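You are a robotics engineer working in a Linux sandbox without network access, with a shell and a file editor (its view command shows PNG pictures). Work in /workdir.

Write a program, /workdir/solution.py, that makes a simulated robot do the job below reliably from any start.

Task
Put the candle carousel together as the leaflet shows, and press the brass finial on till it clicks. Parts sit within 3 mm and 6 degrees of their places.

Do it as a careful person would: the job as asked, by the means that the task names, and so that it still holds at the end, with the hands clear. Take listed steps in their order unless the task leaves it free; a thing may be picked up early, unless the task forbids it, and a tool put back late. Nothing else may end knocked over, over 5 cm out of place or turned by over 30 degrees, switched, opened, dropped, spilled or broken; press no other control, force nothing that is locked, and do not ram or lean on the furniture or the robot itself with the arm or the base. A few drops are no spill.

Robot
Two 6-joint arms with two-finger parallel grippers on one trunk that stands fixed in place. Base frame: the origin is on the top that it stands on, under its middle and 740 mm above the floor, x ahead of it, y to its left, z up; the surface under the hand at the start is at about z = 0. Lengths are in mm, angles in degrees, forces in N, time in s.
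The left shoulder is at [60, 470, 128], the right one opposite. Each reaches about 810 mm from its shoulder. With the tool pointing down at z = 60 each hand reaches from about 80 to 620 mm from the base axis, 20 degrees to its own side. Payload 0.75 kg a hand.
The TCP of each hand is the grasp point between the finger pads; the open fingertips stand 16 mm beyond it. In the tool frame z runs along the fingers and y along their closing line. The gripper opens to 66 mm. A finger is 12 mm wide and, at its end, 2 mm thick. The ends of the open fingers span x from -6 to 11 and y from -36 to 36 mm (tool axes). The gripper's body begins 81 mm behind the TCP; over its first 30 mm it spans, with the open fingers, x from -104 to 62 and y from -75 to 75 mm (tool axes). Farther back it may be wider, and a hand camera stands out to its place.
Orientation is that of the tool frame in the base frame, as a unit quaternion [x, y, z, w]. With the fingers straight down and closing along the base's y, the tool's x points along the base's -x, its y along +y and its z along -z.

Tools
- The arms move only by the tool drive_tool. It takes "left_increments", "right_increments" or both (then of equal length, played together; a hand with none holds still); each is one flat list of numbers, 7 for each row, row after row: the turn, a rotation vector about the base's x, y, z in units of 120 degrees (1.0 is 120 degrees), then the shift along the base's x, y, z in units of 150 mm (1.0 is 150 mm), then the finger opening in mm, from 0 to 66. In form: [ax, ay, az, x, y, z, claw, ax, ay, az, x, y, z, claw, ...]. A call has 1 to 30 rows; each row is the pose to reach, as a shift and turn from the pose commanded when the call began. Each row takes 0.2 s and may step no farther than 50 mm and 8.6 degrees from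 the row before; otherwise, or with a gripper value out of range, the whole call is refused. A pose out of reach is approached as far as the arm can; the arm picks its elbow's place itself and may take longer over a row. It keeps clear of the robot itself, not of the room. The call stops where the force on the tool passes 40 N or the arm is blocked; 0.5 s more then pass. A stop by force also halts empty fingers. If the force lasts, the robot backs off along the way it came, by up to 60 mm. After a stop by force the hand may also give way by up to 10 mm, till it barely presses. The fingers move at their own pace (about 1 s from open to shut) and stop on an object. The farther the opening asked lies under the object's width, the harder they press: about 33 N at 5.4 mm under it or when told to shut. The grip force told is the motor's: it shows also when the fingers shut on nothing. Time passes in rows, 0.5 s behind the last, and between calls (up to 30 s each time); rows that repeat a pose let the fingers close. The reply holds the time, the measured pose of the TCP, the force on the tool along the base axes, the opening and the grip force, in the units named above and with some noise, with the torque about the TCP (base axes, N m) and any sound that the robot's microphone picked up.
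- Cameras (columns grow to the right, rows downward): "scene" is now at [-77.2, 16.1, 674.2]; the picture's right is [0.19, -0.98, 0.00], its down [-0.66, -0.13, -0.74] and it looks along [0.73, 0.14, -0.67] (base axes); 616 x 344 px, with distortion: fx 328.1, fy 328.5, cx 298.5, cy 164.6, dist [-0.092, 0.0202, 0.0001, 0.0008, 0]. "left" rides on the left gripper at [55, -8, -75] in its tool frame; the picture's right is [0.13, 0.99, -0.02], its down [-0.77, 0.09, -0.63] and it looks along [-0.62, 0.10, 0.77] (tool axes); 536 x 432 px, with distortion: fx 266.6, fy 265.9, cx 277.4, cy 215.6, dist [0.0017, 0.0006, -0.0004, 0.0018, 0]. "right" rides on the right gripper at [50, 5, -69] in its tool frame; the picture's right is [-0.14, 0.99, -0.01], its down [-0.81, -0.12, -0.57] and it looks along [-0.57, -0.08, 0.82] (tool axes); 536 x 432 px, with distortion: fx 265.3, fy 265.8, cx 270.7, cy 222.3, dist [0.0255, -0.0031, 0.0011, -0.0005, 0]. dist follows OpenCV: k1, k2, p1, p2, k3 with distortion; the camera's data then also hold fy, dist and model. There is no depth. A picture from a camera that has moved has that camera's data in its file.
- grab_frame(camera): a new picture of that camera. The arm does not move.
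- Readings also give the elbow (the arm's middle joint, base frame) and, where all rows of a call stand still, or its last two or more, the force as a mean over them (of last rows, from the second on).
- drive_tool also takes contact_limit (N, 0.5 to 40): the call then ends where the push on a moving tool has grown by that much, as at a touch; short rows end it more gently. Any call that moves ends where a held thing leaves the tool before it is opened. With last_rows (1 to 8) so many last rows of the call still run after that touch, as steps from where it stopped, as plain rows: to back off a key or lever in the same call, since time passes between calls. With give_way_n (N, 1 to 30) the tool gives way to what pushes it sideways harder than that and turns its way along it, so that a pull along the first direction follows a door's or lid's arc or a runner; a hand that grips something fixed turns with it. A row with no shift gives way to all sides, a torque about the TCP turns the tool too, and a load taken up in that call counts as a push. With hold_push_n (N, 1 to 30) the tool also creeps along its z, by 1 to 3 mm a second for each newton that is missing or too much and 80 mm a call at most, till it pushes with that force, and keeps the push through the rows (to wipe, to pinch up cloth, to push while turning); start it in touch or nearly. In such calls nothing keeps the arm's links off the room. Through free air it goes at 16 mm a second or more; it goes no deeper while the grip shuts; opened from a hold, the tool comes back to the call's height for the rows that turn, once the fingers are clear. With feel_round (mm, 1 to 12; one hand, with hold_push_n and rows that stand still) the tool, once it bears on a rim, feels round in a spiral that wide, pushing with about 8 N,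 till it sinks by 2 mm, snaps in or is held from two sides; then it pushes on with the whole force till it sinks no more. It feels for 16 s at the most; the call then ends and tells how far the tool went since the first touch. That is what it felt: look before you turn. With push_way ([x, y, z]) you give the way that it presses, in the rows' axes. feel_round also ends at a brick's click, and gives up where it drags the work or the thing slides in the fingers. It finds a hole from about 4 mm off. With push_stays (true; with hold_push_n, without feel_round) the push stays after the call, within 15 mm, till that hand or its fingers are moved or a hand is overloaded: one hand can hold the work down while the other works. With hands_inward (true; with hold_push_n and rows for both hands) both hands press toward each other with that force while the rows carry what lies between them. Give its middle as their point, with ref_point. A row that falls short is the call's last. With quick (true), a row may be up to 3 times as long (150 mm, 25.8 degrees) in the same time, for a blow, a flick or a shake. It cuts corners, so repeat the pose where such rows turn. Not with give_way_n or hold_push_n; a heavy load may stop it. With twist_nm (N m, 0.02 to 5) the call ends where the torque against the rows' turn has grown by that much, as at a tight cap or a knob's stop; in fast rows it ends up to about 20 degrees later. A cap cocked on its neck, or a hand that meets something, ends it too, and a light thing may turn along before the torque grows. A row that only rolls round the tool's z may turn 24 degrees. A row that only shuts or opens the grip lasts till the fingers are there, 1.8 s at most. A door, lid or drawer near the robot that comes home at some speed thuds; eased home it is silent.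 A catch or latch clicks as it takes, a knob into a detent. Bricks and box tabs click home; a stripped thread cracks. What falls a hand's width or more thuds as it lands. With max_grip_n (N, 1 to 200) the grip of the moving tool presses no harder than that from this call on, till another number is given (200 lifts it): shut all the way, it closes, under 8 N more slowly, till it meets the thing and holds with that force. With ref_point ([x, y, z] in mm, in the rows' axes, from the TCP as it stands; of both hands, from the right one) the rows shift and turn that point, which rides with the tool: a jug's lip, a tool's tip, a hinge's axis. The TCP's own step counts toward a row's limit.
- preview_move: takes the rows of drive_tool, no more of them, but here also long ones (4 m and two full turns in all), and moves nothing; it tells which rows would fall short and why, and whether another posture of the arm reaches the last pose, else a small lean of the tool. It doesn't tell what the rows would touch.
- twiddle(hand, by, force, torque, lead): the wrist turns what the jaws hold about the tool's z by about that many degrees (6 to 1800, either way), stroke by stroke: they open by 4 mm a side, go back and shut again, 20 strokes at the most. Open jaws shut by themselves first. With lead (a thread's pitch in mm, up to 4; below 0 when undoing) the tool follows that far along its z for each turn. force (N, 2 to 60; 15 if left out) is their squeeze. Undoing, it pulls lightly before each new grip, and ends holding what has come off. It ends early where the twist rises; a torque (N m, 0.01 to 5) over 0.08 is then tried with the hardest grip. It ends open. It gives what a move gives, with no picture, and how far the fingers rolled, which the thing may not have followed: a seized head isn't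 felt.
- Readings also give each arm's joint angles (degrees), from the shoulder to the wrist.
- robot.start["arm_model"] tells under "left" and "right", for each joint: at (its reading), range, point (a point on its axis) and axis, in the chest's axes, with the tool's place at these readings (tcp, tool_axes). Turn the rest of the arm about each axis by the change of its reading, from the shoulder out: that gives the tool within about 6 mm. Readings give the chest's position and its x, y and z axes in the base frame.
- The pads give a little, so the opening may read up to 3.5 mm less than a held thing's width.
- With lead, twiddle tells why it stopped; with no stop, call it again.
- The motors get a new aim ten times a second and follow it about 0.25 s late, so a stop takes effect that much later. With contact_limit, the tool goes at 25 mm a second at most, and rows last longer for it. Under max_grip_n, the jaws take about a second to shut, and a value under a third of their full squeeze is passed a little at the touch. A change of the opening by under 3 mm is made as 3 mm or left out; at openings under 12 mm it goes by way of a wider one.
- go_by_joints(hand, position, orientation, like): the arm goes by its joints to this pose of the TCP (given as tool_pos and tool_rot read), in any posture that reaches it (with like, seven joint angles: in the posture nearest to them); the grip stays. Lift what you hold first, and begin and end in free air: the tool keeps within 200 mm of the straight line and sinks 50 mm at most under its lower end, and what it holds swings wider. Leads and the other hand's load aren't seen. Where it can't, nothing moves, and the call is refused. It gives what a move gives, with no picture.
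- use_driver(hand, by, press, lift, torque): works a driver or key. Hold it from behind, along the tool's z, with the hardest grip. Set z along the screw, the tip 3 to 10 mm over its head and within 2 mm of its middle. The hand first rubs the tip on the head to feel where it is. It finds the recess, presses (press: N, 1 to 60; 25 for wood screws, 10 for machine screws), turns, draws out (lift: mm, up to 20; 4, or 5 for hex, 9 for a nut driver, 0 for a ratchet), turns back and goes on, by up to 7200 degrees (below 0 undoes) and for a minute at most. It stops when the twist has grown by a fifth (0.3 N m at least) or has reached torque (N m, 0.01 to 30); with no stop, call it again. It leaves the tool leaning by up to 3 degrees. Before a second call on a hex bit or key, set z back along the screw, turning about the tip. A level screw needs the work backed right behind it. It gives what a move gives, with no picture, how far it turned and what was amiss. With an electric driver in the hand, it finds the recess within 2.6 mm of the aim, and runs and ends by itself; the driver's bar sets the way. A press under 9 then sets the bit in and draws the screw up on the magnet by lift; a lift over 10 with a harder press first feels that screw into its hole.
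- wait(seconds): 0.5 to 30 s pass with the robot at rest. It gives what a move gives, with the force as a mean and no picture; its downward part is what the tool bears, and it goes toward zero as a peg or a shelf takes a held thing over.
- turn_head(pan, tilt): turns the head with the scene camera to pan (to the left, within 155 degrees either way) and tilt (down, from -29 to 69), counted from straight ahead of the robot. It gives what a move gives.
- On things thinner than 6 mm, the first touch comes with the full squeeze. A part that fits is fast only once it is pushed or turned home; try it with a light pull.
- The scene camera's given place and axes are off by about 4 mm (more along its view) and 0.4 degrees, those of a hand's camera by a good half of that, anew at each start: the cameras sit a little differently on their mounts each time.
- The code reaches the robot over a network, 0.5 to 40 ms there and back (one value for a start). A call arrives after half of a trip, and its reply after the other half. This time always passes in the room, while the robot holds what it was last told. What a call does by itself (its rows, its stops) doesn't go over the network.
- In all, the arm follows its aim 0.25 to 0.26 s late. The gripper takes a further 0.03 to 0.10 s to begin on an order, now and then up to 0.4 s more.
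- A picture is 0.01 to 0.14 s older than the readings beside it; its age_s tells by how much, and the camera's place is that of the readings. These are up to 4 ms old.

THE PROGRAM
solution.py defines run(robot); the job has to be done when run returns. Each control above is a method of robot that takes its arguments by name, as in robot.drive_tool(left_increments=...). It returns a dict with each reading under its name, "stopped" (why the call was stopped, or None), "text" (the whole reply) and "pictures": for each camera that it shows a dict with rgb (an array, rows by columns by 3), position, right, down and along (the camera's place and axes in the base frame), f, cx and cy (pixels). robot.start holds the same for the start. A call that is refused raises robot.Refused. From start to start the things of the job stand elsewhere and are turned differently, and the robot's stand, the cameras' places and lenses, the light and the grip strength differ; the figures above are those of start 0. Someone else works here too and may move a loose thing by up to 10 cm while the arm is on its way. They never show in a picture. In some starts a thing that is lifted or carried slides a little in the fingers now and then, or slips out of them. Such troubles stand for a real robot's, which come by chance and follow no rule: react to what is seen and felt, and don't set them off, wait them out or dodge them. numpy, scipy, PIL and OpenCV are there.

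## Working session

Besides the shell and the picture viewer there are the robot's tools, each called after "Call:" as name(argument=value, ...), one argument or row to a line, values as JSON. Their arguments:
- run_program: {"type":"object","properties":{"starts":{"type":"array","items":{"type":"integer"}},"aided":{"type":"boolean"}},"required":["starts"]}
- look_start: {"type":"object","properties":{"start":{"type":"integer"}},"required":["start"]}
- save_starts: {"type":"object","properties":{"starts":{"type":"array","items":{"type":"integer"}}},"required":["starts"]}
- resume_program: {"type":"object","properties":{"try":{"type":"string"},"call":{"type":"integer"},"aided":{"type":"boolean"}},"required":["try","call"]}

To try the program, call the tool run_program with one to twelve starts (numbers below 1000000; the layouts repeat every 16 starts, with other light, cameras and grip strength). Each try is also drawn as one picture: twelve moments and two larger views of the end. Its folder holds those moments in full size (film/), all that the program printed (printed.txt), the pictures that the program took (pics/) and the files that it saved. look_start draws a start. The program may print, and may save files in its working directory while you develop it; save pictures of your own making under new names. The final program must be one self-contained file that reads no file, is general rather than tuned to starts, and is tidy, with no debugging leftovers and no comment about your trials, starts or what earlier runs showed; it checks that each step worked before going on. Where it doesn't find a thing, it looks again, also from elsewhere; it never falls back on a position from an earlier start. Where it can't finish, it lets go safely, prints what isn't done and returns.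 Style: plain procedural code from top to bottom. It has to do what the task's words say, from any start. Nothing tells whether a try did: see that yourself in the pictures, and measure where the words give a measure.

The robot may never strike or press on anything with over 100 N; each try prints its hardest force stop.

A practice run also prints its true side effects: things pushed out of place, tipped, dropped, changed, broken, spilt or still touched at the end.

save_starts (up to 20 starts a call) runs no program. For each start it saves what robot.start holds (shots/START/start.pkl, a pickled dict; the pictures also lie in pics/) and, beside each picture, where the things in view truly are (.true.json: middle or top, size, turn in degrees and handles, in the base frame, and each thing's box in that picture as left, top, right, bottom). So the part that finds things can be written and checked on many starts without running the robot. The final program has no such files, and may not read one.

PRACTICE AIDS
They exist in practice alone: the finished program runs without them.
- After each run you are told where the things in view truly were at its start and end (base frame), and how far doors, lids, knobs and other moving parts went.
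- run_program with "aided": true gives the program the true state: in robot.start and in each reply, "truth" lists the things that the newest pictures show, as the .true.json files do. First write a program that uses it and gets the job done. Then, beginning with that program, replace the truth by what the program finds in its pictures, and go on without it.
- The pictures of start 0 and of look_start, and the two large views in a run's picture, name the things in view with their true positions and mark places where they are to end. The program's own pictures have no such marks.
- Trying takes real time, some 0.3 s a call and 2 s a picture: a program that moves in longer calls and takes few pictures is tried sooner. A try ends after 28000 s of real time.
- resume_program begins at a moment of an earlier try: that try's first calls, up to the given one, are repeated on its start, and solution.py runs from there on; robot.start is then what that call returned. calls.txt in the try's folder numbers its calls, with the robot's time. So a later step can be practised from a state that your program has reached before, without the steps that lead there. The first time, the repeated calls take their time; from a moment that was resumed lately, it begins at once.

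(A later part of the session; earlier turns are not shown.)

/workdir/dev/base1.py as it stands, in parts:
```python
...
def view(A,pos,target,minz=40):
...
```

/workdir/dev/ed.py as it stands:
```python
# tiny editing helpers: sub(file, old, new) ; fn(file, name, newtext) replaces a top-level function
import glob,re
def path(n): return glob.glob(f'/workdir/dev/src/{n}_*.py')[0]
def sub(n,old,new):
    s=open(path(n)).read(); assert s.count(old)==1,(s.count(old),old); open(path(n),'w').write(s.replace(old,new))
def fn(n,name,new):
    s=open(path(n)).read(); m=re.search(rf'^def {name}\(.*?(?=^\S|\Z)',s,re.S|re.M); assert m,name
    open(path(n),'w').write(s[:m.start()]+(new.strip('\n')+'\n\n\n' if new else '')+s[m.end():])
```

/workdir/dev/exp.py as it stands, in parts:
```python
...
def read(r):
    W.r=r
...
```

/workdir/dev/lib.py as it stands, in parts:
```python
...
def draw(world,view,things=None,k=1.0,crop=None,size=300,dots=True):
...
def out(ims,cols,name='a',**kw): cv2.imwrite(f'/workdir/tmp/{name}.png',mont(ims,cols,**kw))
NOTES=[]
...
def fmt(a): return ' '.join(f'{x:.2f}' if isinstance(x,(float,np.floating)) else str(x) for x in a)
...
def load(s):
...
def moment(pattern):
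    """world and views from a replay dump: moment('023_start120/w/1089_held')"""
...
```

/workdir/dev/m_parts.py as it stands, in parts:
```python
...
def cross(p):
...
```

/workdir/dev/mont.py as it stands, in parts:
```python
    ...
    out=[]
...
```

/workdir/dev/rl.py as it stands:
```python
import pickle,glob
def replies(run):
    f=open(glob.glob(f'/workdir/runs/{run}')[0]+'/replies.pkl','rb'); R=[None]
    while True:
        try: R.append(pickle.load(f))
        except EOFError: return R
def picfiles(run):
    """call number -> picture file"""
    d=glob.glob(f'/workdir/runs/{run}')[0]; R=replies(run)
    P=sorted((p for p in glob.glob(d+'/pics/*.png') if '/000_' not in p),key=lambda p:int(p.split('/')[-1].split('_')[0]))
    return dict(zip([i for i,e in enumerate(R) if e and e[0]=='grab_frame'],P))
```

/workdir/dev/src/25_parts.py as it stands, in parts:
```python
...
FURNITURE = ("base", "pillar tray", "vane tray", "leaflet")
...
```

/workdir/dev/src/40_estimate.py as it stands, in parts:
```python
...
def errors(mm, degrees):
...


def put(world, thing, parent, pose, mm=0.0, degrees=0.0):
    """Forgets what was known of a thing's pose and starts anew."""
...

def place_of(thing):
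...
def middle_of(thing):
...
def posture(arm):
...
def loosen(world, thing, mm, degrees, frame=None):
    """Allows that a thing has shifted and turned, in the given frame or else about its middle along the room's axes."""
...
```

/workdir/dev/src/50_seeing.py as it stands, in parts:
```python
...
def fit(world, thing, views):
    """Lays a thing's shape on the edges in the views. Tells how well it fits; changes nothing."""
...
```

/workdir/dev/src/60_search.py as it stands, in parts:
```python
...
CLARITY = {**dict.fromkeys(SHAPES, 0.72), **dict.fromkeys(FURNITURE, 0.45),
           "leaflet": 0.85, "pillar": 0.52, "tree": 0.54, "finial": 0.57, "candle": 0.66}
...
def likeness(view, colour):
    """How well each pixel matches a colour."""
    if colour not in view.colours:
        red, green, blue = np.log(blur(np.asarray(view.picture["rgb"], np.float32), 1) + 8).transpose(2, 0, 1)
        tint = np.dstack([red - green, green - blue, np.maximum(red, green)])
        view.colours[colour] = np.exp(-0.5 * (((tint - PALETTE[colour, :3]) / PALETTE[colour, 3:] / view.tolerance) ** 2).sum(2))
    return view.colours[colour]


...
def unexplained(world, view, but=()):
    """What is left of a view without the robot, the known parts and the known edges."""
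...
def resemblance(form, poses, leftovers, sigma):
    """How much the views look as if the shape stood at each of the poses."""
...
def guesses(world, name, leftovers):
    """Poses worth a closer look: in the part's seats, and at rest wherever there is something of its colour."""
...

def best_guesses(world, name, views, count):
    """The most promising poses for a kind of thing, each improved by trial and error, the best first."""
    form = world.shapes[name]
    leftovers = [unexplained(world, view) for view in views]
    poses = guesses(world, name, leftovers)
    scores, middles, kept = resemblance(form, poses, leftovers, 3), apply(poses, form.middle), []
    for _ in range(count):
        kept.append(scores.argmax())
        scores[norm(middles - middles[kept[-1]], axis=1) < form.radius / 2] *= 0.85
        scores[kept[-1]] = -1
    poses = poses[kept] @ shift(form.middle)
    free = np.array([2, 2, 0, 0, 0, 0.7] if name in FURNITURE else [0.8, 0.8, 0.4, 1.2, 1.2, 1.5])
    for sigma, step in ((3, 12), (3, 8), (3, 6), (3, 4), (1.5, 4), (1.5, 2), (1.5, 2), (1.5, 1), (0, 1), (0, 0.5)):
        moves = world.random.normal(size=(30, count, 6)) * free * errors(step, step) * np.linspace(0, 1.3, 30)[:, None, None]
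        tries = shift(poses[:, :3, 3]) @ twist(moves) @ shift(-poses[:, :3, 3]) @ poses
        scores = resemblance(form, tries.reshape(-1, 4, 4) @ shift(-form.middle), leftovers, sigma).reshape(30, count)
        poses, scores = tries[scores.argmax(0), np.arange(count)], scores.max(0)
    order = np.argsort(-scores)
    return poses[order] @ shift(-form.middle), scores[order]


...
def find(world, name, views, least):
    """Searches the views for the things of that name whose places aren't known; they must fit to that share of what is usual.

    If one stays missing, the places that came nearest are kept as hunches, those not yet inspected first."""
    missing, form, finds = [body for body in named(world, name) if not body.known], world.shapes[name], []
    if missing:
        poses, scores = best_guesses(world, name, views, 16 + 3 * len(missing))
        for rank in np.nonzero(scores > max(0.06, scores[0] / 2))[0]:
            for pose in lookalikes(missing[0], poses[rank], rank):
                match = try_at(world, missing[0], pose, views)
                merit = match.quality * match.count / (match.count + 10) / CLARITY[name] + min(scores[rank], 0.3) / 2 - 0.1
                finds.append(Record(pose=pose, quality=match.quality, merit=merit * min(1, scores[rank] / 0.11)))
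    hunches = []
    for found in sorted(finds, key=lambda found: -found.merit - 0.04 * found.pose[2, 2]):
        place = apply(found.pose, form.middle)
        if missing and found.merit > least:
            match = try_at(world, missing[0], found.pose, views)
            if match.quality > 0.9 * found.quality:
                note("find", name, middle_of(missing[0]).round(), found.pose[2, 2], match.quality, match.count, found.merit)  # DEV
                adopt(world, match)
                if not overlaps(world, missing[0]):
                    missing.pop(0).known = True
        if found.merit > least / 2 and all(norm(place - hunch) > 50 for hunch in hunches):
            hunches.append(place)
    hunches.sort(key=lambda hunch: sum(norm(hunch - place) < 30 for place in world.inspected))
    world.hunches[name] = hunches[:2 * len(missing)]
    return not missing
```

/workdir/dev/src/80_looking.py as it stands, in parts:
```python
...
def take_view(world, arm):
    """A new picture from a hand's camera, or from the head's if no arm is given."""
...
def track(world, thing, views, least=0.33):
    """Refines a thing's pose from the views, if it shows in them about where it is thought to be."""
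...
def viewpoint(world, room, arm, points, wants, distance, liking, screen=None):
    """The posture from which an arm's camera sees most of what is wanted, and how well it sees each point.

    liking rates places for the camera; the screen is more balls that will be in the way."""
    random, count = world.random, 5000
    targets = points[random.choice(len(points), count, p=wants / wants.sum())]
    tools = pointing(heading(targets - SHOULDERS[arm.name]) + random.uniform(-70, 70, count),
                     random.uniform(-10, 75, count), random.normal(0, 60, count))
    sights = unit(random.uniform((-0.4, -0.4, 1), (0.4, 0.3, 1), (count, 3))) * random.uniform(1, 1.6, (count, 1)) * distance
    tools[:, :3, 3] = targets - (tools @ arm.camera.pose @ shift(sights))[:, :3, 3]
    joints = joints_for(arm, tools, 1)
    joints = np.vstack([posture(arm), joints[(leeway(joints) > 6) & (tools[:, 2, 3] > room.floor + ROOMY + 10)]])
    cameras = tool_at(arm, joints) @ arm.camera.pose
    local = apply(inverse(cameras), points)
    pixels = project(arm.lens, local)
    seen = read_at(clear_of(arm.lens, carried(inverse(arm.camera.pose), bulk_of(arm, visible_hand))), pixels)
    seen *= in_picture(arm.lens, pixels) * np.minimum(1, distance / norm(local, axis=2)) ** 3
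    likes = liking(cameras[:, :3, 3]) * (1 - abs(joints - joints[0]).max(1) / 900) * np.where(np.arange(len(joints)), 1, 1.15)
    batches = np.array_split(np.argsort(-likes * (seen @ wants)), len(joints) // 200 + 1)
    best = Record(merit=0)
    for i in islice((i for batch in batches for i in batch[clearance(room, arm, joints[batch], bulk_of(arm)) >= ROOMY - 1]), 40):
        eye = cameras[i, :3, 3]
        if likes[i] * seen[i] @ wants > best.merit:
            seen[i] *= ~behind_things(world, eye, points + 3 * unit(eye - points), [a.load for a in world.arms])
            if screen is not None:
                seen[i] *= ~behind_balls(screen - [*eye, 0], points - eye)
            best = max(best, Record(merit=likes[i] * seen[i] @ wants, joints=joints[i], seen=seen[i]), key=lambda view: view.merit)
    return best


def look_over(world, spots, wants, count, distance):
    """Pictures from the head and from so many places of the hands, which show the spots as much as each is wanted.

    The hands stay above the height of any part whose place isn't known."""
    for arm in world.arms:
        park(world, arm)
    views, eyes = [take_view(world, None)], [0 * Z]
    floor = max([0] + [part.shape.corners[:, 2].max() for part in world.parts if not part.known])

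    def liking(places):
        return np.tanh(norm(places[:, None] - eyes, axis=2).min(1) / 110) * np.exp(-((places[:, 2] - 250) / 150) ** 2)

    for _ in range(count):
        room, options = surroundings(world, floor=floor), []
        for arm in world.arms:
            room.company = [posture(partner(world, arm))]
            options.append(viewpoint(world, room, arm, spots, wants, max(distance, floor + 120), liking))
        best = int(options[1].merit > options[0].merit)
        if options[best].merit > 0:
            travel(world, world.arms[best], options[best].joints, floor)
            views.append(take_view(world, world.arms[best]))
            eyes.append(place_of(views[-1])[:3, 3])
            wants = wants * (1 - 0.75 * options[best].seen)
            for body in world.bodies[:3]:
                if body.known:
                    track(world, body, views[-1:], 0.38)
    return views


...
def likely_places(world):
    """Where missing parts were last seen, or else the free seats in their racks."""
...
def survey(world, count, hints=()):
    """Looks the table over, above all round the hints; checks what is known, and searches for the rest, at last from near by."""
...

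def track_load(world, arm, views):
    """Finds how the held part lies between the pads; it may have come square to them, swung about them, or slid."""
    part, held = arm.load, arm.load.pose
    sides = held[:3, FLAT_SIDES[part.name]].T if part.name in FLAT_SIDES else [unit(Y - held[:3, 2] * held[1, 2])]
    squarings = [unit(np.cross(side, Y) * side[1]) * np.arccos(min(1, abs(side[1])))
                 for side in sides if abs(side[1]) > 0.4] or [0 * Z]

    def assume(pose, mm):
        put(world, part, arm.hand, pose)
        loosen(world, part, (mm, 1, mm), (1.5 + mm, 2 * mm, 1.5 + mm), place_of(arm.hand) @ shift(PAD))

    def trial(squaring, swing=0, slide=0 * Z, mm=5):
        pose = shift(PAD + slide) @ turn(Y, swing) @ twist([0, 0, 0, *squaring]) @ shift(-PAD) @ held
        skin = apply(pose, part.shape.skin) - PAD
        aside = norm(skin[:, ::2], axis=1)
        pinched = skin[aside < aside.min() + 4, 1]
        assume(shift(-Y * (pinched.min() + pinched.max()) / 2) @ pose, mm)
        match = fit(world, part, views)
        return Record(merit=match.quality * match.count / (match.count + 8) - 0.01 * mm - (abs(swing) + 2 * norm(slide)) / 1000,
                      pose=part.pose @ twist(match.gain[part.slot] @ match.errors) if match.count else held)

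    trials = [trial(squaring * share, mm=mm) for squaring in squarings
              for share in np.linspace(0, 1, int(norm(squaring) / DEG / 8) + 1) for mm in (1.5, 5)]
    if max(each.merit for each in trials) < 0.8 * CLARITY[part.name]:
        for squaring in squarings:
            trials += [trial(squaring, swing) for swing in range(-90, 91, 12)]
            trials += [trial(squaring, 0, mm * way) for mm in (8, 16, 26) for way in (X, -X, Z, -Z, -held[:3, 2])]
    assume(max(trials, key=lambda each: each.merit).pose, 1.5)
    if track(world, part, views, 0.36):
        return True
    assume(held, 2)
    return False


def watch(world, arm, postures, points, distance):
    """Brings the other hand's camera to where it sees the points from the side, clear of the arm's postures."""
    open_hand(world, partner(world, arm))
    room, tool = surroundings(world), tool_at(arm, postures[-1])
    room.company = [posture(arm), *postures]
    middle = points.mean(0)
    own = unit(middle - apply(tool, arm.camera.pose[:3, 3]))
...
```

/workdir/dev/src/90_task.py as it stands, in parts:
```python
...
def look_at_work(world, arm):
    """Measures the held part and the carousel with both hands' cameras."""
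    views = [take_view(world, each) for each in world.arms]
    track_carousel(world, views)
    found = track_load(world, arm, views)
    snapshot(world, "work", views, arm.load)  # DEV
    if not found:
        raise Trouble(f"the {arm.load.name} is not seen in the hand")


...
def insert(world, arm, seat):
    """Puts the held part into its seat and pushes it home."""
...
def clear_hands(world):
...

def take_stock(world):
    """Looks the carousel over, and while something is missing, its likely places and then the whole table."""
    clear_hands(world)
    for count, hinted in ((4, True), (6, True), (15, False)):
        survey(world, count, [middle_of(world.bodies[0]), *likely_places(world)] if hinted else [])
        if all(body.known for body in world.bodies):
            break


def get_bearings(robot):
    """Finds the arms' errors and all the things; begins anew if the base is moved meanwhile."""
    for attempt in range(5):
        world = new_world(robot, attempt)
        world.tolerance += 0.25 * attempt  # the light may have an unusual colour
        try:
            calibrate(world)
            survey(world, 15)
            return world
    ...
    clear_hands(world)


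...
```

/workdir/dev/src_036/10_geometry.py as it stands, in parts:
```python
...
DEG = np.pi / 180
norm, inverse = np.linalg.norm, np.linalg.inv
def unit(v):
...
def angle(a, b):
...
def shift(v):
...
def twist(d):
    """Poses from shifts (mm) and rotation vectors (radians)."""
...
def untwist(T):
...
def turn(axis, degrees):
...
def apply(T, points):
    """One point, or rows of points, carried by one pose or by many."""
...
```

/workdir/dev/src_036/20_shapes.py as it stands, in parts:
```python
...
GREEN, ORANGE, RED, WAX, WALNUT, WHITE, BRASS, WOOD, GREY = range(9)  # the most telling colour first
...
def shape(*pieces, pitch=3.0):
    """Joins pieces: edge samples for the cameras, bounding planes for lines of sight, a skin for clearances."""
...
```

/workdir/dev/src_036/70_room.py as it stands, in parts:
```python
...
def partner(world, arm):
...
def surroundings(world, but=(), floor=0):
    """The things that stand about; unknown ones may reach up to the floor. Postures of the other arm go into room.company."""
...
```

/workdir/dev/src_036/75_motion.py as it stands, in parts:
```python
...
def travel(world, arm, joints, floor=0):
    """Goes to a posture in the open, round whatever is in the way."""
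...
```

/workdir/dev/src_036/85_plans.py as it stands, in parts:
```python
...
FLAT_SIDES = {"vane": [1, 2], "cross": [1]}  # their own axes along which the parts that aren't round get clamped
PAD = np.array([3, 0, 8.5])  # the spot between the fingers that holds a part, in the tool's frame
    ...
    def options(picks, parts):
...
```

```bash
cd /workdir && (timeout 560 python3 dev/replay.py 037_start205 270 > tmp/rp.txt 2>&1; cat tmp/rp.txt; ls runs/037_start205/w | tr '\n' ' '); python3 - <<'E'
import sys; sys.path.insert(0,'dev')
from rl import replies
R=replies('037_start205')
for n in list(range(74,90))+[101,102,106,107]:
    nm,k,r=R[n]
    if not isinstance(r,str) and 't' in r: print(n,nm,r['t'],r['right_tool_pos'],r['right_finger_gap'],r['right_gripper_force'],r['right_contact_force'],[l for l in r['text'].split('\n')[19:]])
E
```

```text
Looking again, as the spindle is not seen in the hand.
Looking again, as the spindle is not seen in the hand.
Looking again, as the spindle is not seen in the hand.
done 270
0055_survey0_.pkl 0055_survey_.pkl 0065_step_.pkl 0069_pick_spindle.pkl 0071_pick_spindle.pkl 0076_step_.pkl 0077_held_spindle.pkl 0084_step_.pkl 0084_trouble0_.pkl 0084_work_spindle.pkl 0097_survey0_.pkl 0097_survey_.pkl 0098_held_spindle.pkl 0104_step_.pkl 0104_trouble0_.pkl 0104_work_spindle.pkl 0116_survey0_.pkl 0116_survey_.pkl 0147_survey0_.pkl 0147_survey_.pkl 0225_survey0_.pkl 0225_survey_.pkl 0262_held_spindle.pkl 0267_step_.pkl 0267_trouble0_.pkl 0267_work_spindle.pkl log.txt motion.pkl replies.pkl 74 drive_tool 119.4 [611.9, -378.5, 74.2] 8.4 33.3 [-1.9, 0.5, 0.9] ["right joints allow a turn about the tool's z of: [260.0, -80.0]", 'chest position: [-0.0, -0.1, 127.9]', 'chest axes: [[1.0, 0.0, 0.0], [0.0, 1.0, 0.0], [0.0, 0.0, 1.0]]', 'head pan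, tilt: [2.1, 50.0]']
75 drive_tool 121.5 [612.5, -378.3, 93.3] 8.4 32.6 [-0.3, 0.2, -4.6] ['chest axes: [[1.0, 0.0, 0.0], [0.0, 1.0, 0.0], [0.0, 0.0, 1.0]]', 'head pan, tilt: [2.1, 50.0]']
76 drive_tool 123.2 [612.5, -378.0, 110.5] 8.4 33.5 [-0.1, 0.3, -4.7] ['chest axes: [[1.0, 0.0, 0.0], [0.0, 1.0, 0.0], [0.0, 0.0, 1.0]]', 'head pan, tilt: [2.1, 50.0]']
78 go_by_joints 126.3 [612.8, -378.4, 111.7] 8.4 33.6 [-0.2, 0.6, -4.0] ['head pan, tilt: [2.1, 50.0]']
80 drive_tool 131.4 [586.9, -231.2, 158.1] 8.4 33.6 [12.1, 3.1, -0.2] ['chest axes: [[1.0, 0.0, 0.0], [0.0, 1.0, 0.0], [0.0, 0.0, 1.0]]', 'head pan, tilt: [2.1, 50.0]']
81 drive_tool 135.5 [518.1, -98.9, 203.5] 8.4 33.3 [9.1, 5.2, 0.7] ['chest axes: [[1.0, 0.0, 0.0], [0.0, 1.0, 0.0], [0.0, 0.0, 1.0]]', 'head pan, tilt: [2.1, 50.0]']
82 drive_tool 139.0 [467.1, -42.0, 168.5] 8.4 33.4 [4.8, 4.6, 10.0] ['chest axes: [[1.0, 0.0, 0.0001], [0.0, 1.0, 0.0], [-0.0001, 0.0, 1.0]]', 'head pan, tilt: [2.1, 50.0]']
85 go_by_joints 143.8 [466.2, -41.1, 168.6] 8.4 33.0 [2.6, 3.0, 8.3] ['head pan, tilt: [2.1, 50.0]']
86 drive_tool 146.7 [346.4, -186.8, 203.7] 8.2 32.8 [4.8, 3.1, -0.1] ['chest axes: [[1.0, 0.0, 0.0], [0.0, 1.0, 0.0], [0.0, 0.0, 1.0]]', 'head pan, tilt: [2.1, 50.0]']
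87 drive_tool 150.7 [327.1, -474.9, 285.3] 8.2 33.1 [4.1, 0.2, 0.0] ['chest axes: [[1.0, 0.0, 0.0], [0.0, 1.0, 0.0], [0.0, 0.0, 1.0]]', 'head pan, tilt: [2.1, 50.0]']
88 go_by_joints 151.4 [326.4, -475.4, 285.2] 8.2 32.8 [4.8, 0.9, 1.6] ['head pan, tilt: [2.1, 50.0]']
101 drive_tool 184.0 [410.1, -163.0, 242.1] 8.2 32.8 [-3.9, -4.3, -4.0] ['chest axes: [[1.0, 0.0, 0.0], [0.0, 1.0, 0.0], [0.0, 0.0, 1.0]]', 'head pan, tilt: [2.1, 50.0]']
102 drive_tool 186.9 [472.7, -44.0, 160.5] 8.2 32.7 [-3.1, -6.4, 7.7] ['chest axes: [[1.0, 0.0, 0.0001], [0.0, 1.0, 0.0], [-0.0001, 0.0, 1.0]]', 'head pan, tilt: [2.1, 50.0]']
106 drive_tool 196.3 [388.1, -346.6, 308.8] 8.2 33.4 [4.7, 3.0, 1.4] ['chest axes: [[1.0, 0.0, 0.0], [0.0, 1.0, 0.0], [0.0, 0.0, 1.0]]', 'head pan, tilt: [2.1, 50.0]']
107 drive_tool 198.6 [327.6, -474.2, 286.9] 8.2 32.6 [4.8, 0.0, 0.9] ['chest axes: [[1.0, 0.0, 0.0], [0.0, 1.0, 0.0], [0.0, 0.0, 1.0]]', 'head pan, tilt: [2.1, 50.0]']
```

```bash
cd /workdir && cat > tmp/t64.py <<'E'
import sys; sys.path.insert(0,'dev')
from lib import *
import __main__; __main__.Record=Record
ims=[]
for m in ('0077_held','0084_work','0098_held','0104_work','0262_held'):
    w,views=moment('037_start205/w/'+m)
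    for v in views: ims.append(draw(w,v,[w.subject],.62))
out(ims,4)
E
python3 tmp/t64.py
```

```text
(no output)
```

View /workdir/tmp/a.png

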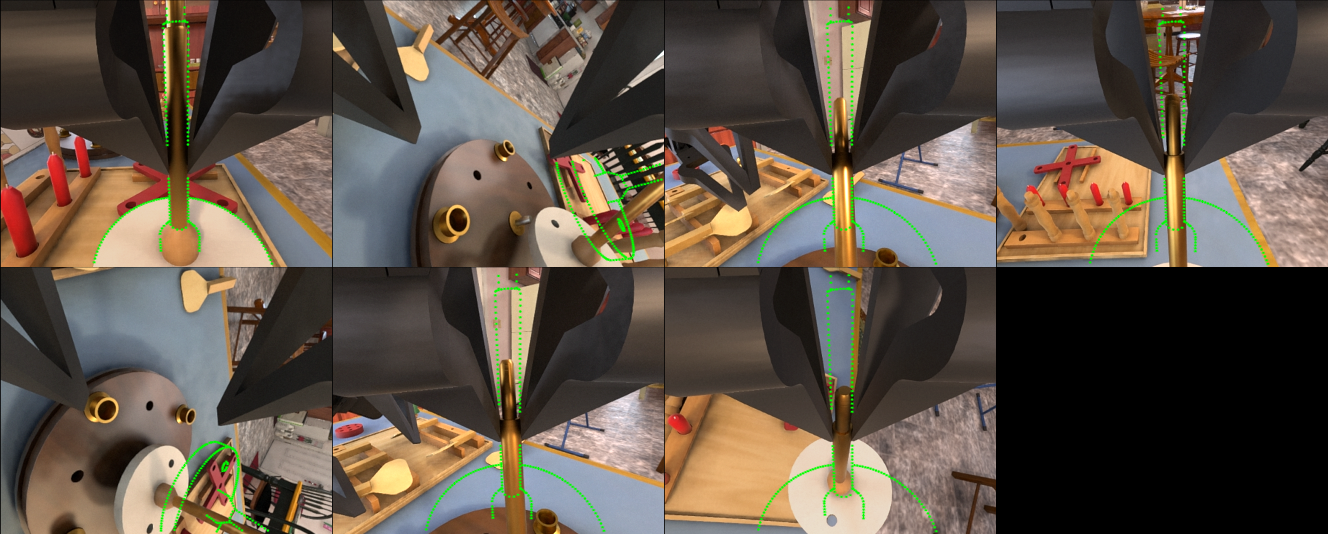

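```bash
cd /workdir && grep -c "" /dev/null; for d in runs/0{23,24,26,30,31,33,35,36,37}_start*; do grep -h "^Looking again\|^Starting over" $d/printed.txt 2>/dev/null; done | sort | uniq -c | sort -rn; grep -l "not seen in the hand\|slipped" runs/0[23]*/printed.txt | tr '\n' ' '; cat dev/head.py | head -70; cat dev/drops.py; cat dev/mk.sh
```

```text
0
     27 Looking again, as the vane is not where it was put.
     17 Looking again, as the finial was not found.
     11 Looking again, as the pillar is not where it was.
      9 Looking again, as the vane was not found.
      9 Looking again, as the tree was not found.
      9 Looking again, as the base is not where it was.
      8 Looking again, as the vane is not where it was.
      4 Starting over, as the base is not where it was seen.
      4 Looking again, as the hub is not where it was put.
      3 Looking again, as the spindle is not seen in the hand.
      3 Looking again, as a pose is out of the left arm's reach.
      3 Looking again, as a move stopped short: None.
      2 Looking again, as there is no place for the hub.
      2 Looking again, as the spindle is not where it was.
      2 Looking again, as the candle was not found.
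      2 Looking again, as no grip reaches the spindle.
      2 Looking again, as no grip reaches the pillar.
      2 Looking again, as a pose is out of the right arm's reach.
      1 Starting over, as a move stopped short: stopped (right hand): the force on the tool passed its limit at 50 N (the readings are from after the stop); the commanded pose is now the measured one.
      1 Looking again, as the tree did not go into its seat.
      1 Looking again, as the toadstool is not where it was.
      1 Looking again, as the spindle was not found.
      1 Looking again, as the spindle or its seat has turned.
      1 Looking again, as the other hand finds no place to watch from.
      1 Looking again, as the left arm has no free way.
      1 Looking again, as the finial is not where it was.
      1 Looking again, as the finial is not seen in the hand.
      1 Looking again, as the fingers missed the vane.
      1 Looking again, as the fingers missed the pillar.
      1 Looking again, as no grip reaches the vane.
      1 Looking again, as an arm touched something.
      1 Looking again, as a move stopped short: stopped in row 4 (right hand): the force on the tool passed its limit at 40 N (the readings are from after the stop); the commanded pose is now the measured one.
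runs/025_start136/printed.txt runs/025_start137/printed.txt runs/025_start138/printed.txt runs/025_start139/printed.txt runs/025_start140/printed.txt runs/025_start141/printed.txt runs/025_start142/printed.txt runs/025_start143/printed.txt runs/029_start128/printed.txt runs/029_start129/printed.txt runs/029_start130/printed.txt runs/029_start131/printed.txt runs/029_start132/printed.txt runs/029_start133/printed.txt runs/029_start134/printed.txt runs/029_start135/printed.txt runs/030_start149/printed.txt runs/037_start205/printed.txt 

# ---- dev aids
import pickle,time,sys
np.set_printoptions(precision=2,suppress=True,linewidth=250)
DEV=Record(log=None,calls=0,pics=0,t=0,snaps=0,motion=[],replies=None,t0=time.time(),steps=0)
def note(*a):
    if DEV.log is None: DEV.log=open('log.txt','w')
    if a[0]=='motion': DEV.motion.append(a[1:]); return
    print(f'#{DEV.calls}',*[f'{x:.2f}' if isinstance(x,(float,np.floating)) else x for x in a],file=DEV.log,flush=True)
def watched(robot):
    DEV.replies=open('replies.pkl','wb')
    def wrap_(name):
        def call(**kw):
            DEV.calls+=1
            try: r=getattr(robot,name)(**kw)
            except robot.Refused as e: pickle.dump((name,kw,str(e)),DEV.replies); raise
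            DEV.t=r.get('t',DEV.t)
            ex=[l for l in r.get('text','').split('\n') if l and not l.startswith(('left_','right_','chest','head','t:')) and 'allow a turn' not in l]
            if ex and name!='grab_frame': note('  text',ex)
            slim=dict(r); slim['pictures']={k:{a:b for a,b in p.items() if a!='rgb'} for k,p in r.get('pictures',{}).items()}; name=='grab_frame' or slim.pop('truth',None)
            pickle.dump((name,kw,slim),DEV.replies); DEV.replies.flush(); return r
        return call
    return Record(start=robot.start,Refused=robot.Refused,**{n:wrap_(n) for n in('drive_tool','go_by_joints','grab_frame','wait','turn_head')})
def snapshot(world,tag,views,part=None):
    ims=[]
    for view in views:
        im=np.ascontiguousarray(view.picture['rgb'][...,::-1]); H,W=im.shape[:2]; mid=np.array([W/2,H/2]); k=.75; size=(400,320)
        if part is not None:
            Q=apply(inverse(place_of(view)),(middle_of(part)+place_of(part)[:3,3])/2); mid=project(view,Q); k=min(4,320/(2*(part.shape.radius*.8+20)*view.picture['f']/max(Q[2],30))); size=(320,320)
        if view.arm is not None: k=-k
        A=np.array([[k,0,size[0]/2-k*mid[0]],[0,k,size[1]/2-k*mid[1]]]); im=cv2.warpAffine(im,A,size,flags=cv2.INTER_CUBIC)
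        for t in [b for b in world.bodies if b.known and b.name!='leaflet' and (part is None or norm(middle_of(b)-middle_of(part))<b.shape.radius+part.shape.radius+10)]:
            for p in project(view,apply(inverse(place_of(view))@place_of(t),t.shape.point[showing(world,view,t,200)])):
                cv2.circle(im,tuple(((A@np.r_[p,1])*16).round().astype(int).tolist()),8,(0,255,0) if t is part or part is None and t.name not in FURNITURE else (255,120,0),-1,cv2.LINE_AA,4)
        cv2.putText(im,f'{DEV.calls} {tag}',(3,14),0,.5,(0,255,255),1); ims.append(im)
    if len(ims)>4: ims+=[ims[0]*0]*(-len(ims)%4); im=np.vstack([np.hstack(ims[i:i+4]) for i in range(0,len(ims),4)])
    else: im=np.hstack(ims)
    with open('snaps.pkl','ab') as f: pickle.dump((DEV.calls,tag,part and part.name,cv2.imencode('.jpg',im,[1,88])[1].tobytes()),f)
def dump(world,tag,views=()):
    r,world.robot=world.robot,None; keep=[(v.light,v.grain,v.colours) for v in world.views]; asp={n:f.aspects for n,f in world.shapes.items()}
    for v in world.views: v.light=v.grain=v.colours=None
    pickle.dump((world,list(views)),open(f'world_{DEV.calls:04d}_{tag}.pkl','wb')); world.robot=r
    for v,k in zip(world.views,keep): v.light,v.grain,v.colours=k
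def checkpoint(world):
    DEV.steps+=1
    note('=== step',DEV.steps,'t',DEV.t,'real',round(time.time()-DEV.t0),'cpu',round(time.process_time()),'size',world.size*100,'seated',sum(bool(p.seat) for p in world.parts),'unknown',[b.name for b in world.bodies if not b.known])
    pickle.dump(DEV.motion,open('motion.pkl','wb'))
    if DEV.steps>LIMIT: raise Trouble('limit')
LIMIT=999
_swing=swing
def swing(world,arm,joints):
    if not hasattr(DEV,'drops'):
        DEV.rng=np.random.default_rng(int(abs(world.robot.start['pictures']['scene']['position'][0])*1000+abs(world.robot.start['left_tool_pos'][1])*10) if world.robot.start else 0)
        DEV.drops=list(DEV.rng.choice(['spindle','tree','toadstool','pillar','pillar','pillar','candle','candle','candle','cross','hub','vane','vane','vane','finial'],3,replace=False)); print('drops',*DEV.drops)
    if arm.load and arm.load.name in DEV.drops and DEV.rng.random()<.5:
        DEV.drops.remove(arm.load.name); _swing(world,arm,posture(arm)+(joints-posture(arm))*DEV.rng.random())
        note('DROP',arm.load.name,middle_of(arm.load).round()); print('DROP',arm.load.name,middle_of(arm.load).round())
        set_claw(world,arm,arm.gap+10); set_claw(world,arm,0)
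    _swing(world,arm,joints)
#!/bin/bash
# mk.sh [extra python]: dev build ;  mk.sh final: stripped build
cd /workdir
if [ "$1" = final ]; then cat dev/src/*.py | grep -v '# DEV$' > solution.py; else cat dev/src/*.py dev/head.py > solution.py; echo "$1" >> solution.py; fi
python3 -c "import ast;ast.parse(open('solution.py').read())"; wc -l solution.py
```

```bash
cd /workdir && python3 - <<'E'
import sys; sys.path.insert(0,'dev')
from ed import *
fn(60,'best_guesses','''
def best_guesses(world, name, poses, leftovers, count):
    """The most promising of the poses for a kind of thing, each improved by trial and error, the best first."""
    form = world.shapes[name]
    scores, middles, kept = resemblance(form, poses, leftovers, 3), apply(poses, form.middle), []
    for _ in range(count):
        kept.append(scores.argmax())
        scores[norm(middles - middles[kept[-1]], axis=1) < form.radius / 2] *= 0.85
        scores[kept[-1]] = -1
    poses = poses[kept] @ shift(form.middle)
    free = np.array([2, 2, 0, 0, 0, 0.7] if name in FURNITURE else [0.8, 0.8, 0.4, 1.2, 1.2, 1.5])
    for sigma, step in ((3, 12), (3, 8), (3, 6), (3, 4), (1.5, 4), (1.5, 2), (1.5, 2), (1.5, 1), (0, 1), (0, 0.5)):
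        moves = world.random.normal(size=(30, count, 6)) * free * errors(step, step) * np.linspace(0, 1.3, 30)[:, None, None]
        tries = shift(poses[:, :3, 3]) @ twist(moves) @ shift(-poses[:, :3, 3]) @ poses
        scores = resemblance(form, tries.reshape(-1, 4, 4) @ shift(-form.middle), leftovers, sigma).reshape(30, count)
        poses, scores = tries[scores.argmax(0), np.arange(count)], scores.max(0)
    order = np.argsort(-scores)
    return poses[order] @ shift(-form.middle), scores[order]
''')
sub(60,'''        poses, scores = best_guesses(world, name, views, 16 + 3 * len(missing))
''','''        leftovers = [unexplained(world, view) for view in views]
        poses, scores = best_guesses(world, name, guesses(world, name, leftovers), leftovers, 16 + 3 * len(missing))
''')
fn(80,'track_load','''
def track_load(world, arm, views):
    """Finds how the held part lies between the pads; it may have come square to them, swung about them, or slid."""
    part, held, random = arm.load, arm.load.pose, world.random
    sides = held[:3, FLAT_SIDES[part.name]].T if part.name in FLAT_SIDES else [unit(Y - held[:3, 2] * held[1, 2])]
    squarings = [unit(np.cross(side, Y) * side[1]) * np.arccos(min(1, abs(side[1])))
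                 for side in sides if abs(side[1]) > 0.4] or [0 * Z]

    def moved(squaring, swing=0, slide=0 * Z):
        return shift(PAD) @ turn(Y, swing) @ shift(slide) @ twist([0, 0, 0, *squaring]) @ shift(-PAD) @ held

    def assume(pose, mm):
        put(world, part, arm.hand, pose)
        loosen(world, part, (mm, 1, mm), (1.5 + mm, 2 * mm, 1.5 + mm), place_of(arm.hand) @ shift(PAD))

    def trial(pose, mm=5):
        skin = apply(pose, part.shape.skin) - PAD
        aside = norm(skin[:, ::2], axis=1)
        pinched = skin[aside < aside.min() + 4, 1]
        assume(shift(-Y * (pinched.min() + pinched.max()) / 2) @ pose, mm)
        match, change = fit(world, part, views), norm(apply(pose - held, part.shape.corners), axis=1).mean()
        return Record(merit=match.quality * match.count / (match.count + 8) - 0.01 * mm - 0.08 * np.tanh(change / 40) * (len(trials) > 0),
                      pose=part.pose @ twist(match.gain[part.slot] @ match.errors) if match.count else held)

    trials = []
    trials = [trial(moved(squaring * share), mm) for squaring in squarings
              for share in np.linspace(0, 1, int(norm(squaring) / DEG / 8) + 1) for mm in (1.5, 5)]
    if max(each.merit for each in trials) < 0.8 * CLARITY[part.name]:
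        leftovers = [unexplained(world, view, [part]) for view in views]
        for squaring in squarings:
            trials += [trial(moved(squaring, swing)) for swing in range(-90, 91, 12)]
            slides = (PAD - apply(moved(squaring), random.choice(part.shape.skin, 6000))) * [1, 0, 1] * random.random((6000, 1))
            poses = place_of(arm.hand) @ moved(squaring, random.laplace(0, 25, len(slides)), slides)
            trials += map(trial, inverse(place_of(arm.hand)) @ best_guesses(world, part.name, poses, leftovers, 12)[0])
    assume(max(trials, key=lambda each: each.merit).pose, 1.5)
    if track(world, part, views, 0.36):
        return True
    assume(held, 2)
    return False
''')
E
cat > tmp/t64.py <<'E'
import sys; sys.path.insert(0,'dev')
from lib import *
import __main__; __main__.Record=Record
ims=[]
for m in ('0084_work','0098_held','0104_work','0262_held','0267_work'):
    w,views=moment('037_start205/w/'+m); arm=w.arms[1]; t=time.time()
    ok=track_load(w,arm,views); print(m,ok,fmt(NOTES[-1]),apply(inverse(arm.load.pose),PAD),angle(arm.load.pose[:3,2],-Z),time.time()-t)
    for v in views: ims.append(draw(w,v,[w.subject],.5))
out(ims,4)
E
python3 tmp/t64.py
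```

```text
0084_work True track spindle True 0.77 288 [ 0.08  0.34  0.89 -0.04  0.16 -0.22] [  0.81   0.02 117.18] 62.93392179817956 2.2864701747894287
0098_held False track spindle False 0.38 128 [ 0.  0.  0. -0.  0.  0.] [ 0.33 -0.11 65.18] 36.22749616516175 1.3643434047698975
0104_work True track spindle True 0.84 350 [ 0.41  0.53  1.02  0.04 -0.01  0.16] [  1.57   0.05 114.88] 47.74295216388455 2.318497896194458
0262_held True track spindle True 0.80 233 [-0.02 -0.01  0.16  0.02 -0.02 -0.  ] [  4.21   0.81 113.67] 1.505024745286873 1.249584674835205
0267_work True track spindle True 0.85 461 [ 0.29  0.58 -0.62  0.01 -0.05  0.05] [  1.61  -0.21 115.41] 3.0334886552290676 2.3478174209594727
```

View /workdir/tmp/a.png

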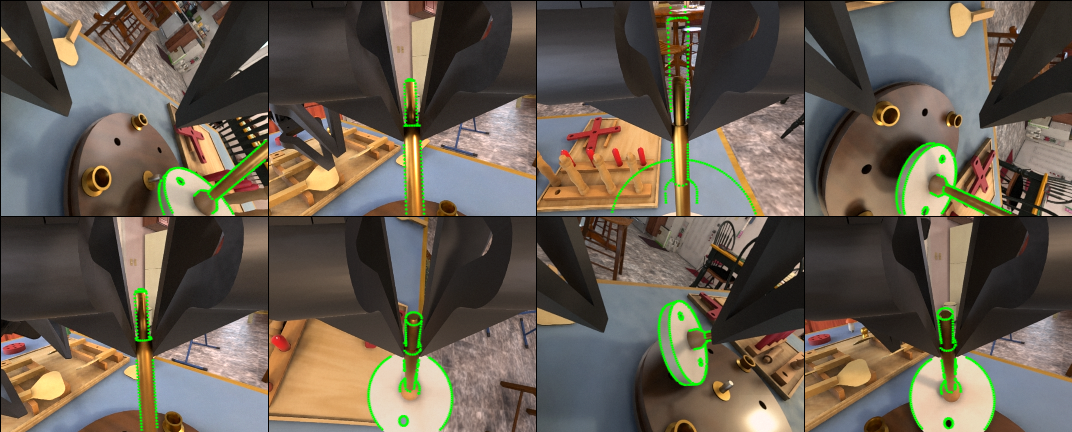

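```bash
cd /workdir && python3 - <<'E'
import sys; sys.path.insert(0,'dev')
from ed import *
fn(80,'track_load','''
def track_load(world, arm, views):
    """Finds how the held part lies between the pads; it may have come square to them, swung about them, or slid."""
    part, held, random = arm.load, arm.load.pose, world.random
    sides = held[:3, FLAT_SIDES[part.name]].T if part.name in FLAT_SIDES else [unit(Y - held[:3, 2] * held[1, 2])]
    squarings = [unit(np.cross(side, Y) * side[1]) * np.arccos(min(1, abs(side[1])))
                 for side in sides if abs(side[1]) > 0.4] or [0 * Z]

    def moved(squaring, swing=0, slide=0 * Z):
        return shift(PAD) @ turn(Y, swing) @ shift(slide) @ twist([0, 0, 0, *squaring]) @ shift(-PAD) @ held

    def assume(pose, mm):
        put(world, part, arm.hand, pose)
        loosen(world, part, (mm, 1, mm), (1.5 + mm, 2 * mm, 1.5 + mm), place_of(arm.hand) @ shift(PAD))

    def trial(pose, oddness, mm=5):
        skin = apply(pose, part.shape.skin) - PAD
        aside = norm(skin[:, ::2], axis=1)
        pinched = skin[aside < aside.min() + 4, 1]
        assume(shift(-Y * (pinched.min() + pinched.max()) / 2) @ pose, mm)
        match = fit(world, part, views)
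        return Record(merit=match.quality * match.count / (match.count + 8) - 0.01 * mm - oddness,
                      pose=part.pose @ twist(match.gain[part.slot] @ match.errors) if match.count else held)

    trials = [trial(moved(squaring * share), 0, mm) for squaring in squarings
              for share in np.linspace(0, 1, int(norm(squaring) / DEG / 8) + 1) for mm in (1.5, 5)]
    if max(each.merit for each in trials) < 0.8 * CLARITY[part.name]:
        leftovers, tool = [unexplained(world, view, [part]) for view in views], place_of(arm.hand)
        for squaring in squarings:
            trials += [trial(moved(squaring, swing), abs(swing) / 1000) for swing in range(-90, 91, 12)]
            slides = (PAD - apply(moved(squaring), random.choice(part.shape.skin, 6000))) * [1, 0, 1] * random.random((6000, 1))
            poses, _ = best_guesses(world, part.name, tool @ moved(squaring, random.laplace(0, 25, 6000), slides), leftovers, 12)
            trials += [trial(inverse(tool) @ pose, 0.06) for pose in poses]
    assume(max(trials, key=lambda each: each.merit).pose, 1.5)
    if track(world, part, views, 0.36):
        return True
    assume(held, 2)
    return False
''')
sub(80,'''        room, options = surroundings(world, floor=floor), []
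        for arm in world.arms:
            room.company = [posture(partner(world, arm))]
            options.append(viewpoint(world, room, arm, spots, wants, max(distance, floor + 120), liking))
        best = int(options[1].merit > options[0].merit)
        if options[best].merit > 0:
            travel(world, world.arms[best], options[best].joints, floor)
            views.append(take_view(world, world.arms[best]))
            eyes.append(place_of(views[-1])[:3, 3])
            wants = wants * (1 - 0.75 * options[best].seen)
''','''        room, best = surroundings(world, floor=floor), Record(merit=0)
        for arm in world.arms:
            if not arm.load:
                room.company = [posture(partner(world, arm))]
                best = max(best, viewpoint(world, room, arm, spots, wants, max(distance, floor + 120), liking),
                           key=lambda view: view.merit)
        if best.merit:
            travel(world, best.arm, best.joints, floor)
            views.append(take_view(world, best.arm))
            eyes.append(place_of(views[-1])[:3, 3])
            wants = wants * (1 - 0.75 * best.seen)
''')
sub(80,'''Record(merit=likes[i] * seen[i] @ wants, joints=joints[i], seen=seen[i]), key=lambda view: view.merit)''','''Record(merit=likes[i] * seen[i] @ wants, arm=arm, joints=joints[i], seen=seen[i]),
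                       key=lambda view: view.merit)''')
sub(80,'from so many places of the hands, which','from so many places of the empty hands, which')
fn(90,'take_stock','''
def take_stock(world):
    """Looks the carousel over. While something is missing and the hands are free: its likely places, then the whole table."""
    clear_hands(world)
    for count, hinted, world.tolerance in ((4, True, 1), (6, True, 1), (15, False, 1.3)):
        survey(world, count, [middle_of(world.bodies[0]), *likely_places(world)] if hinted else [])
        if all(body.known for body in world.bodies) or any(arm.load for arm in world.arms):
            break
''')
E
python3 tmp/t64.py; (python3 dev/replay.py 037_start206 > tmp/rp.txt 2>&1 &) ; sed -i 's/Pool(2)/Pool(int(os.environ.get("NP",2)))/' tmp/t7.py; NP=1 TOL=1.3 timeout 500 python3 tmp/t7.py '036_start*' '037_start20[5-8]'
```

```text
0084_work True track spindle True 0.77 288 [ 0.08  0.34  0.89 -0.04  0.16 -0.22] [  0.81   0.02 117.18] 62.93392179817956 2.4595530033111572
0098_held False track spindle False 0.38 128 [ 0.  0.  0. -0.  0.  0.] [ 0.33 -0.11 65.18] 36.22749616516175 1.3914766311645508
0104_work True track spindle True 0.84 350 [ 0.41  0.53  1.02  0.04 -0.01  0.16] [  1.57   0.05 114.88] 47.74295216388455 2.285775899887085
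0262_held True track spindle True 0.80 233 [-0.02 -0.01  0.16  0.02 -0.02 -0.  ] [  4.21   0.81 113.67] 1.505024745286873 1.2562663555145264
0267_work True track spindle True 0.85 461 [ 0.29  0.58 -0.62  0.01 -0.05  0.05] [  1.61  -0.21 115.41] 3.0334886552290676 2.3737950325012207
036/189(13) 58s old 20 new 20
036/190(14) 56s old 20 new 20
036/191(15) 62s old 20 new 20
036/192(0) 63s old 20 new 19 | MISS candle [np.float64(814.0)]
036/204(12) 59s old 20 new 20
036/212(4) 55s old 20 new 20
036/215(7) 54s old 20 new 20
036/231(7) 56s old 20 new 20
```

```bash
cd /workdir && python3 - <<'E'
import sys; sys.path.insert(0,'dev')
from ed import *
fn(90,'take_stock','''
def take_stock(world):
    """Looks the carousel over. While something is missing and the hands are free: its likely places, then the whole table."""
    clear_hands(world)
    world.tolerance = 1.0
    for count, hinted in ((4, True), (6, True), (15, False)):
        survey(world, count, [middle_of(world.bodies[0]), *likely_places(world)] if hinted else [])
        if all(body.known for body in world.bodies) or any(arm.load for arm in world.arms):
            break
        world.tolerance = world.random.uniform(1, 1.5)
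''')
sub(60,'"""How well each pixel matches a colour."""','"""How well each pixel matches a colour. The tolerance is widened after a search has failed, as the light may be odd."""')
sub(90,'  # the light may have an unusual colour','')
E
cat tmp/rp.txt; ls runs/037_start206/w | wc -l
cat > tmp/t65.py <<'E'
# synthetic in-hand slides: believed pose is perturbed, track_load must recover
import sys; sys.path.insert(0,'dev')
from lib import *
import __main__; __main__.Record=Record
from multiprocessing import Pool
def job(a):
    f,seed=a; rng=np.random.default_rng(seed)
    w,views=moment(f); arm=[a for a in w.arms if a.load][0]; part=arm.load; true=part.pose.copy()
    ax=true[:3,0 if part.name in FLAT_SIDES else 2]; L=part.shape.radius
    sl=ax*rng.uniform(.2,.7)*L*rng.choice([-1,1])*[1,0,1] if part.name!='hub' else rng.normal(0,6,3)*[1,0,1]; sw=rng.normal(0,20)
    part.pose=shift(PAD+sl)@turn(Y,sw)@shift(-PAD)@true
    ok=track_load(w,arm,views); e=untwist(inverse(true)@part.pose)
    return f'{f[-22:]} slide {norm(sl):.0f} swing {sw:.0f} -> {ok} q {NOTES[-1][3]:.2f} err {norm(e[:3]):.1f} {angle(true[:3,2],part.pose[:3,2]):.1f}'
if __name__=='__main__':
    fs=sorted(glob.glob('/workdir/runs/'+sys.argv[1]+'/w/*_*.pkl')); first=[b for a,b in zip(fs,fs[1:]) if '_work_' in b and '_work_' not in a]
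    for o in Pool(2).imap(job,[(f,i*2+k) for i,f in enumerate(first) for k in range(1 if 'vane' in f or 'pillar' in f or 'candle' in f else 2)]): print(o,flush=True)
E
sleep 200; cat tmp/rp.txt; python3 tmp/t65.py 037_start206
```

```text
Looking again, as the vane is not where it was put.
The carousel is complete, with the finial pressed home.
finished 1203 differences 0
245
Looking again, as the vane is not where it was put.
The carousel is complete, with the finial pressed home.
finished 1203 differences 0
/0070_work_spindle.pkl slide 66 swing 13 -> True q 0.79 err 0.2 0.0
/0070_work_spindle.pkl slide 58 swing 7 -> True q 0.80 err 0.2 0.0
6/w/0121_work_tree.pkl slide 13 swing -8 -> True q 0.69 err 0.0 0.0
6/w/0121_work_tree.pkl slide 10 swing 8 -> True q 0.69 err 0.0 0.0
181_work_toadstool.pkl slide 21 swing 33 -> True q 0.71 err 0.0 0.0
181_work_toadstool.pkl slide 19 swing -5 -> True q 0.70 err 0.0 0.1
w/0216_work_pillar.pkl slide 30 swing -51 -> True q 0.73 err 125.6 179.9
w/0254_work_pillar.pkl slide 23 swing -27 -> True q 0.71 err 0.1 0.0
w/0304_work_pillar.pkl slide 43 swing -16 -> True q 0.75 err 0.0 0.0
w/0370_work_pillar.pkl slide 21 swing 15 -> True q 0.81 err 0.0 0.0
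w/0437_work_candle.pkl slide 23 swing -31 -> True q 0.83 err 0.2 0.1
w/0487_work_candle.pkl slide 18 swing 21 -> True q 0.88 err 0.1 0.2
w/0556_work_candle.pkl slide 15 swing 13 -> True q 0.78 err 0.2 0.3
w/0621_work_candle.pkl slide 13 swing 28 -> True q 0.79 err 0.0 0.0
/w/0683_work_cross.pkl slide 30 swing -26 -> True q 0.83 err 0.1 0.0
/w/0683_work_cross.pkl slide 42 swing -1 -> True q 0.83 err 0.1 0.0
06/w/0762_work_hub.pkl slide 11 swing -4 -> True q 0.86 err 0.1 0.0
06/w/0762_work_hub.pkl slide 4 swing -46 -> True q 0.86 err 0.1 0.0
6/w/0833_work_vane.pkl slide 25 swing 23 -> True q 0.63 err 0.0 0.0
6/w/0877_work_vane.pkl slide 35 swing -5 -> True q 0.64 err 0.1 0.1
6/w/0953_work_vane.pkl slide 18 swing -19 -> True q 0.67 err 0.1 0.0
6/w/1002_work_vane.pkl slide 16 swing -1 -> True q 0.61 err 0.3 1.5
6/w/1060_work_vane.pkl slide 11 swing 51 -> True q 0.63 err 0.6 1.5
6/w/1120_work_vane.pkl slide 16 swing -5 -> True q 0.68 err 0.0 0.0
w/1160_work_finial.pkl slide 9 swing 15 -> True q 0.62 err 0.1 0.1
w/1160_work_finial.pkl slide 9 swing 4 -> True q 0.62 err 0.1 0.2
```

```bash
cd /workdir && python3 - <<'E'
import sys; sys.path.insert(0,'dev')
from ed import *
s=open(path(80)).read()
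if 'random.laplace(0, 25, 6000)' in s:
    sub(80,'''            poses, _ = best_guesses(world, part.name, tool @ moved(squaring, random.laplace(0, 25, 6000), slides), leftovers, 12)
            trials += [trial(inverse(tool) @ pose, 0.06) for pose in poses]
''','''            poses = tool @ moved(squaring, random.triangular(-80, 0, 80, 6000), slides)
            trials += [trial(inverse(tool) @ pose, 0.06) for pose in best_guesses(world, part.name, poses, leftovers, 12)[0]]
''')
E
python3 tmp/t64.py | cut -c1-60; bash dev/mk.sh ""; rm -rf dev/src_038; cp -r dev/src dev/src_038
df -h /workdir | tail -1
```

```text
0084_work True track spindle True 0.72 287 [ 0.28  0.2   0.7
0098_held False track spindle False 0.38 128 [ 0.  0.  0. -0
0104_work True track spindle True 0.84 351 [ 0.39  0.49  1.0
0262_held True track spindle True 0.78 233 [ 0.01 -0.   -0.0
0267_work True track spindle True 0.85 461 [ 0.27  0.58 -0.5
2402 solution.py
/dev/vda        252G   23G   60G  28% /
```

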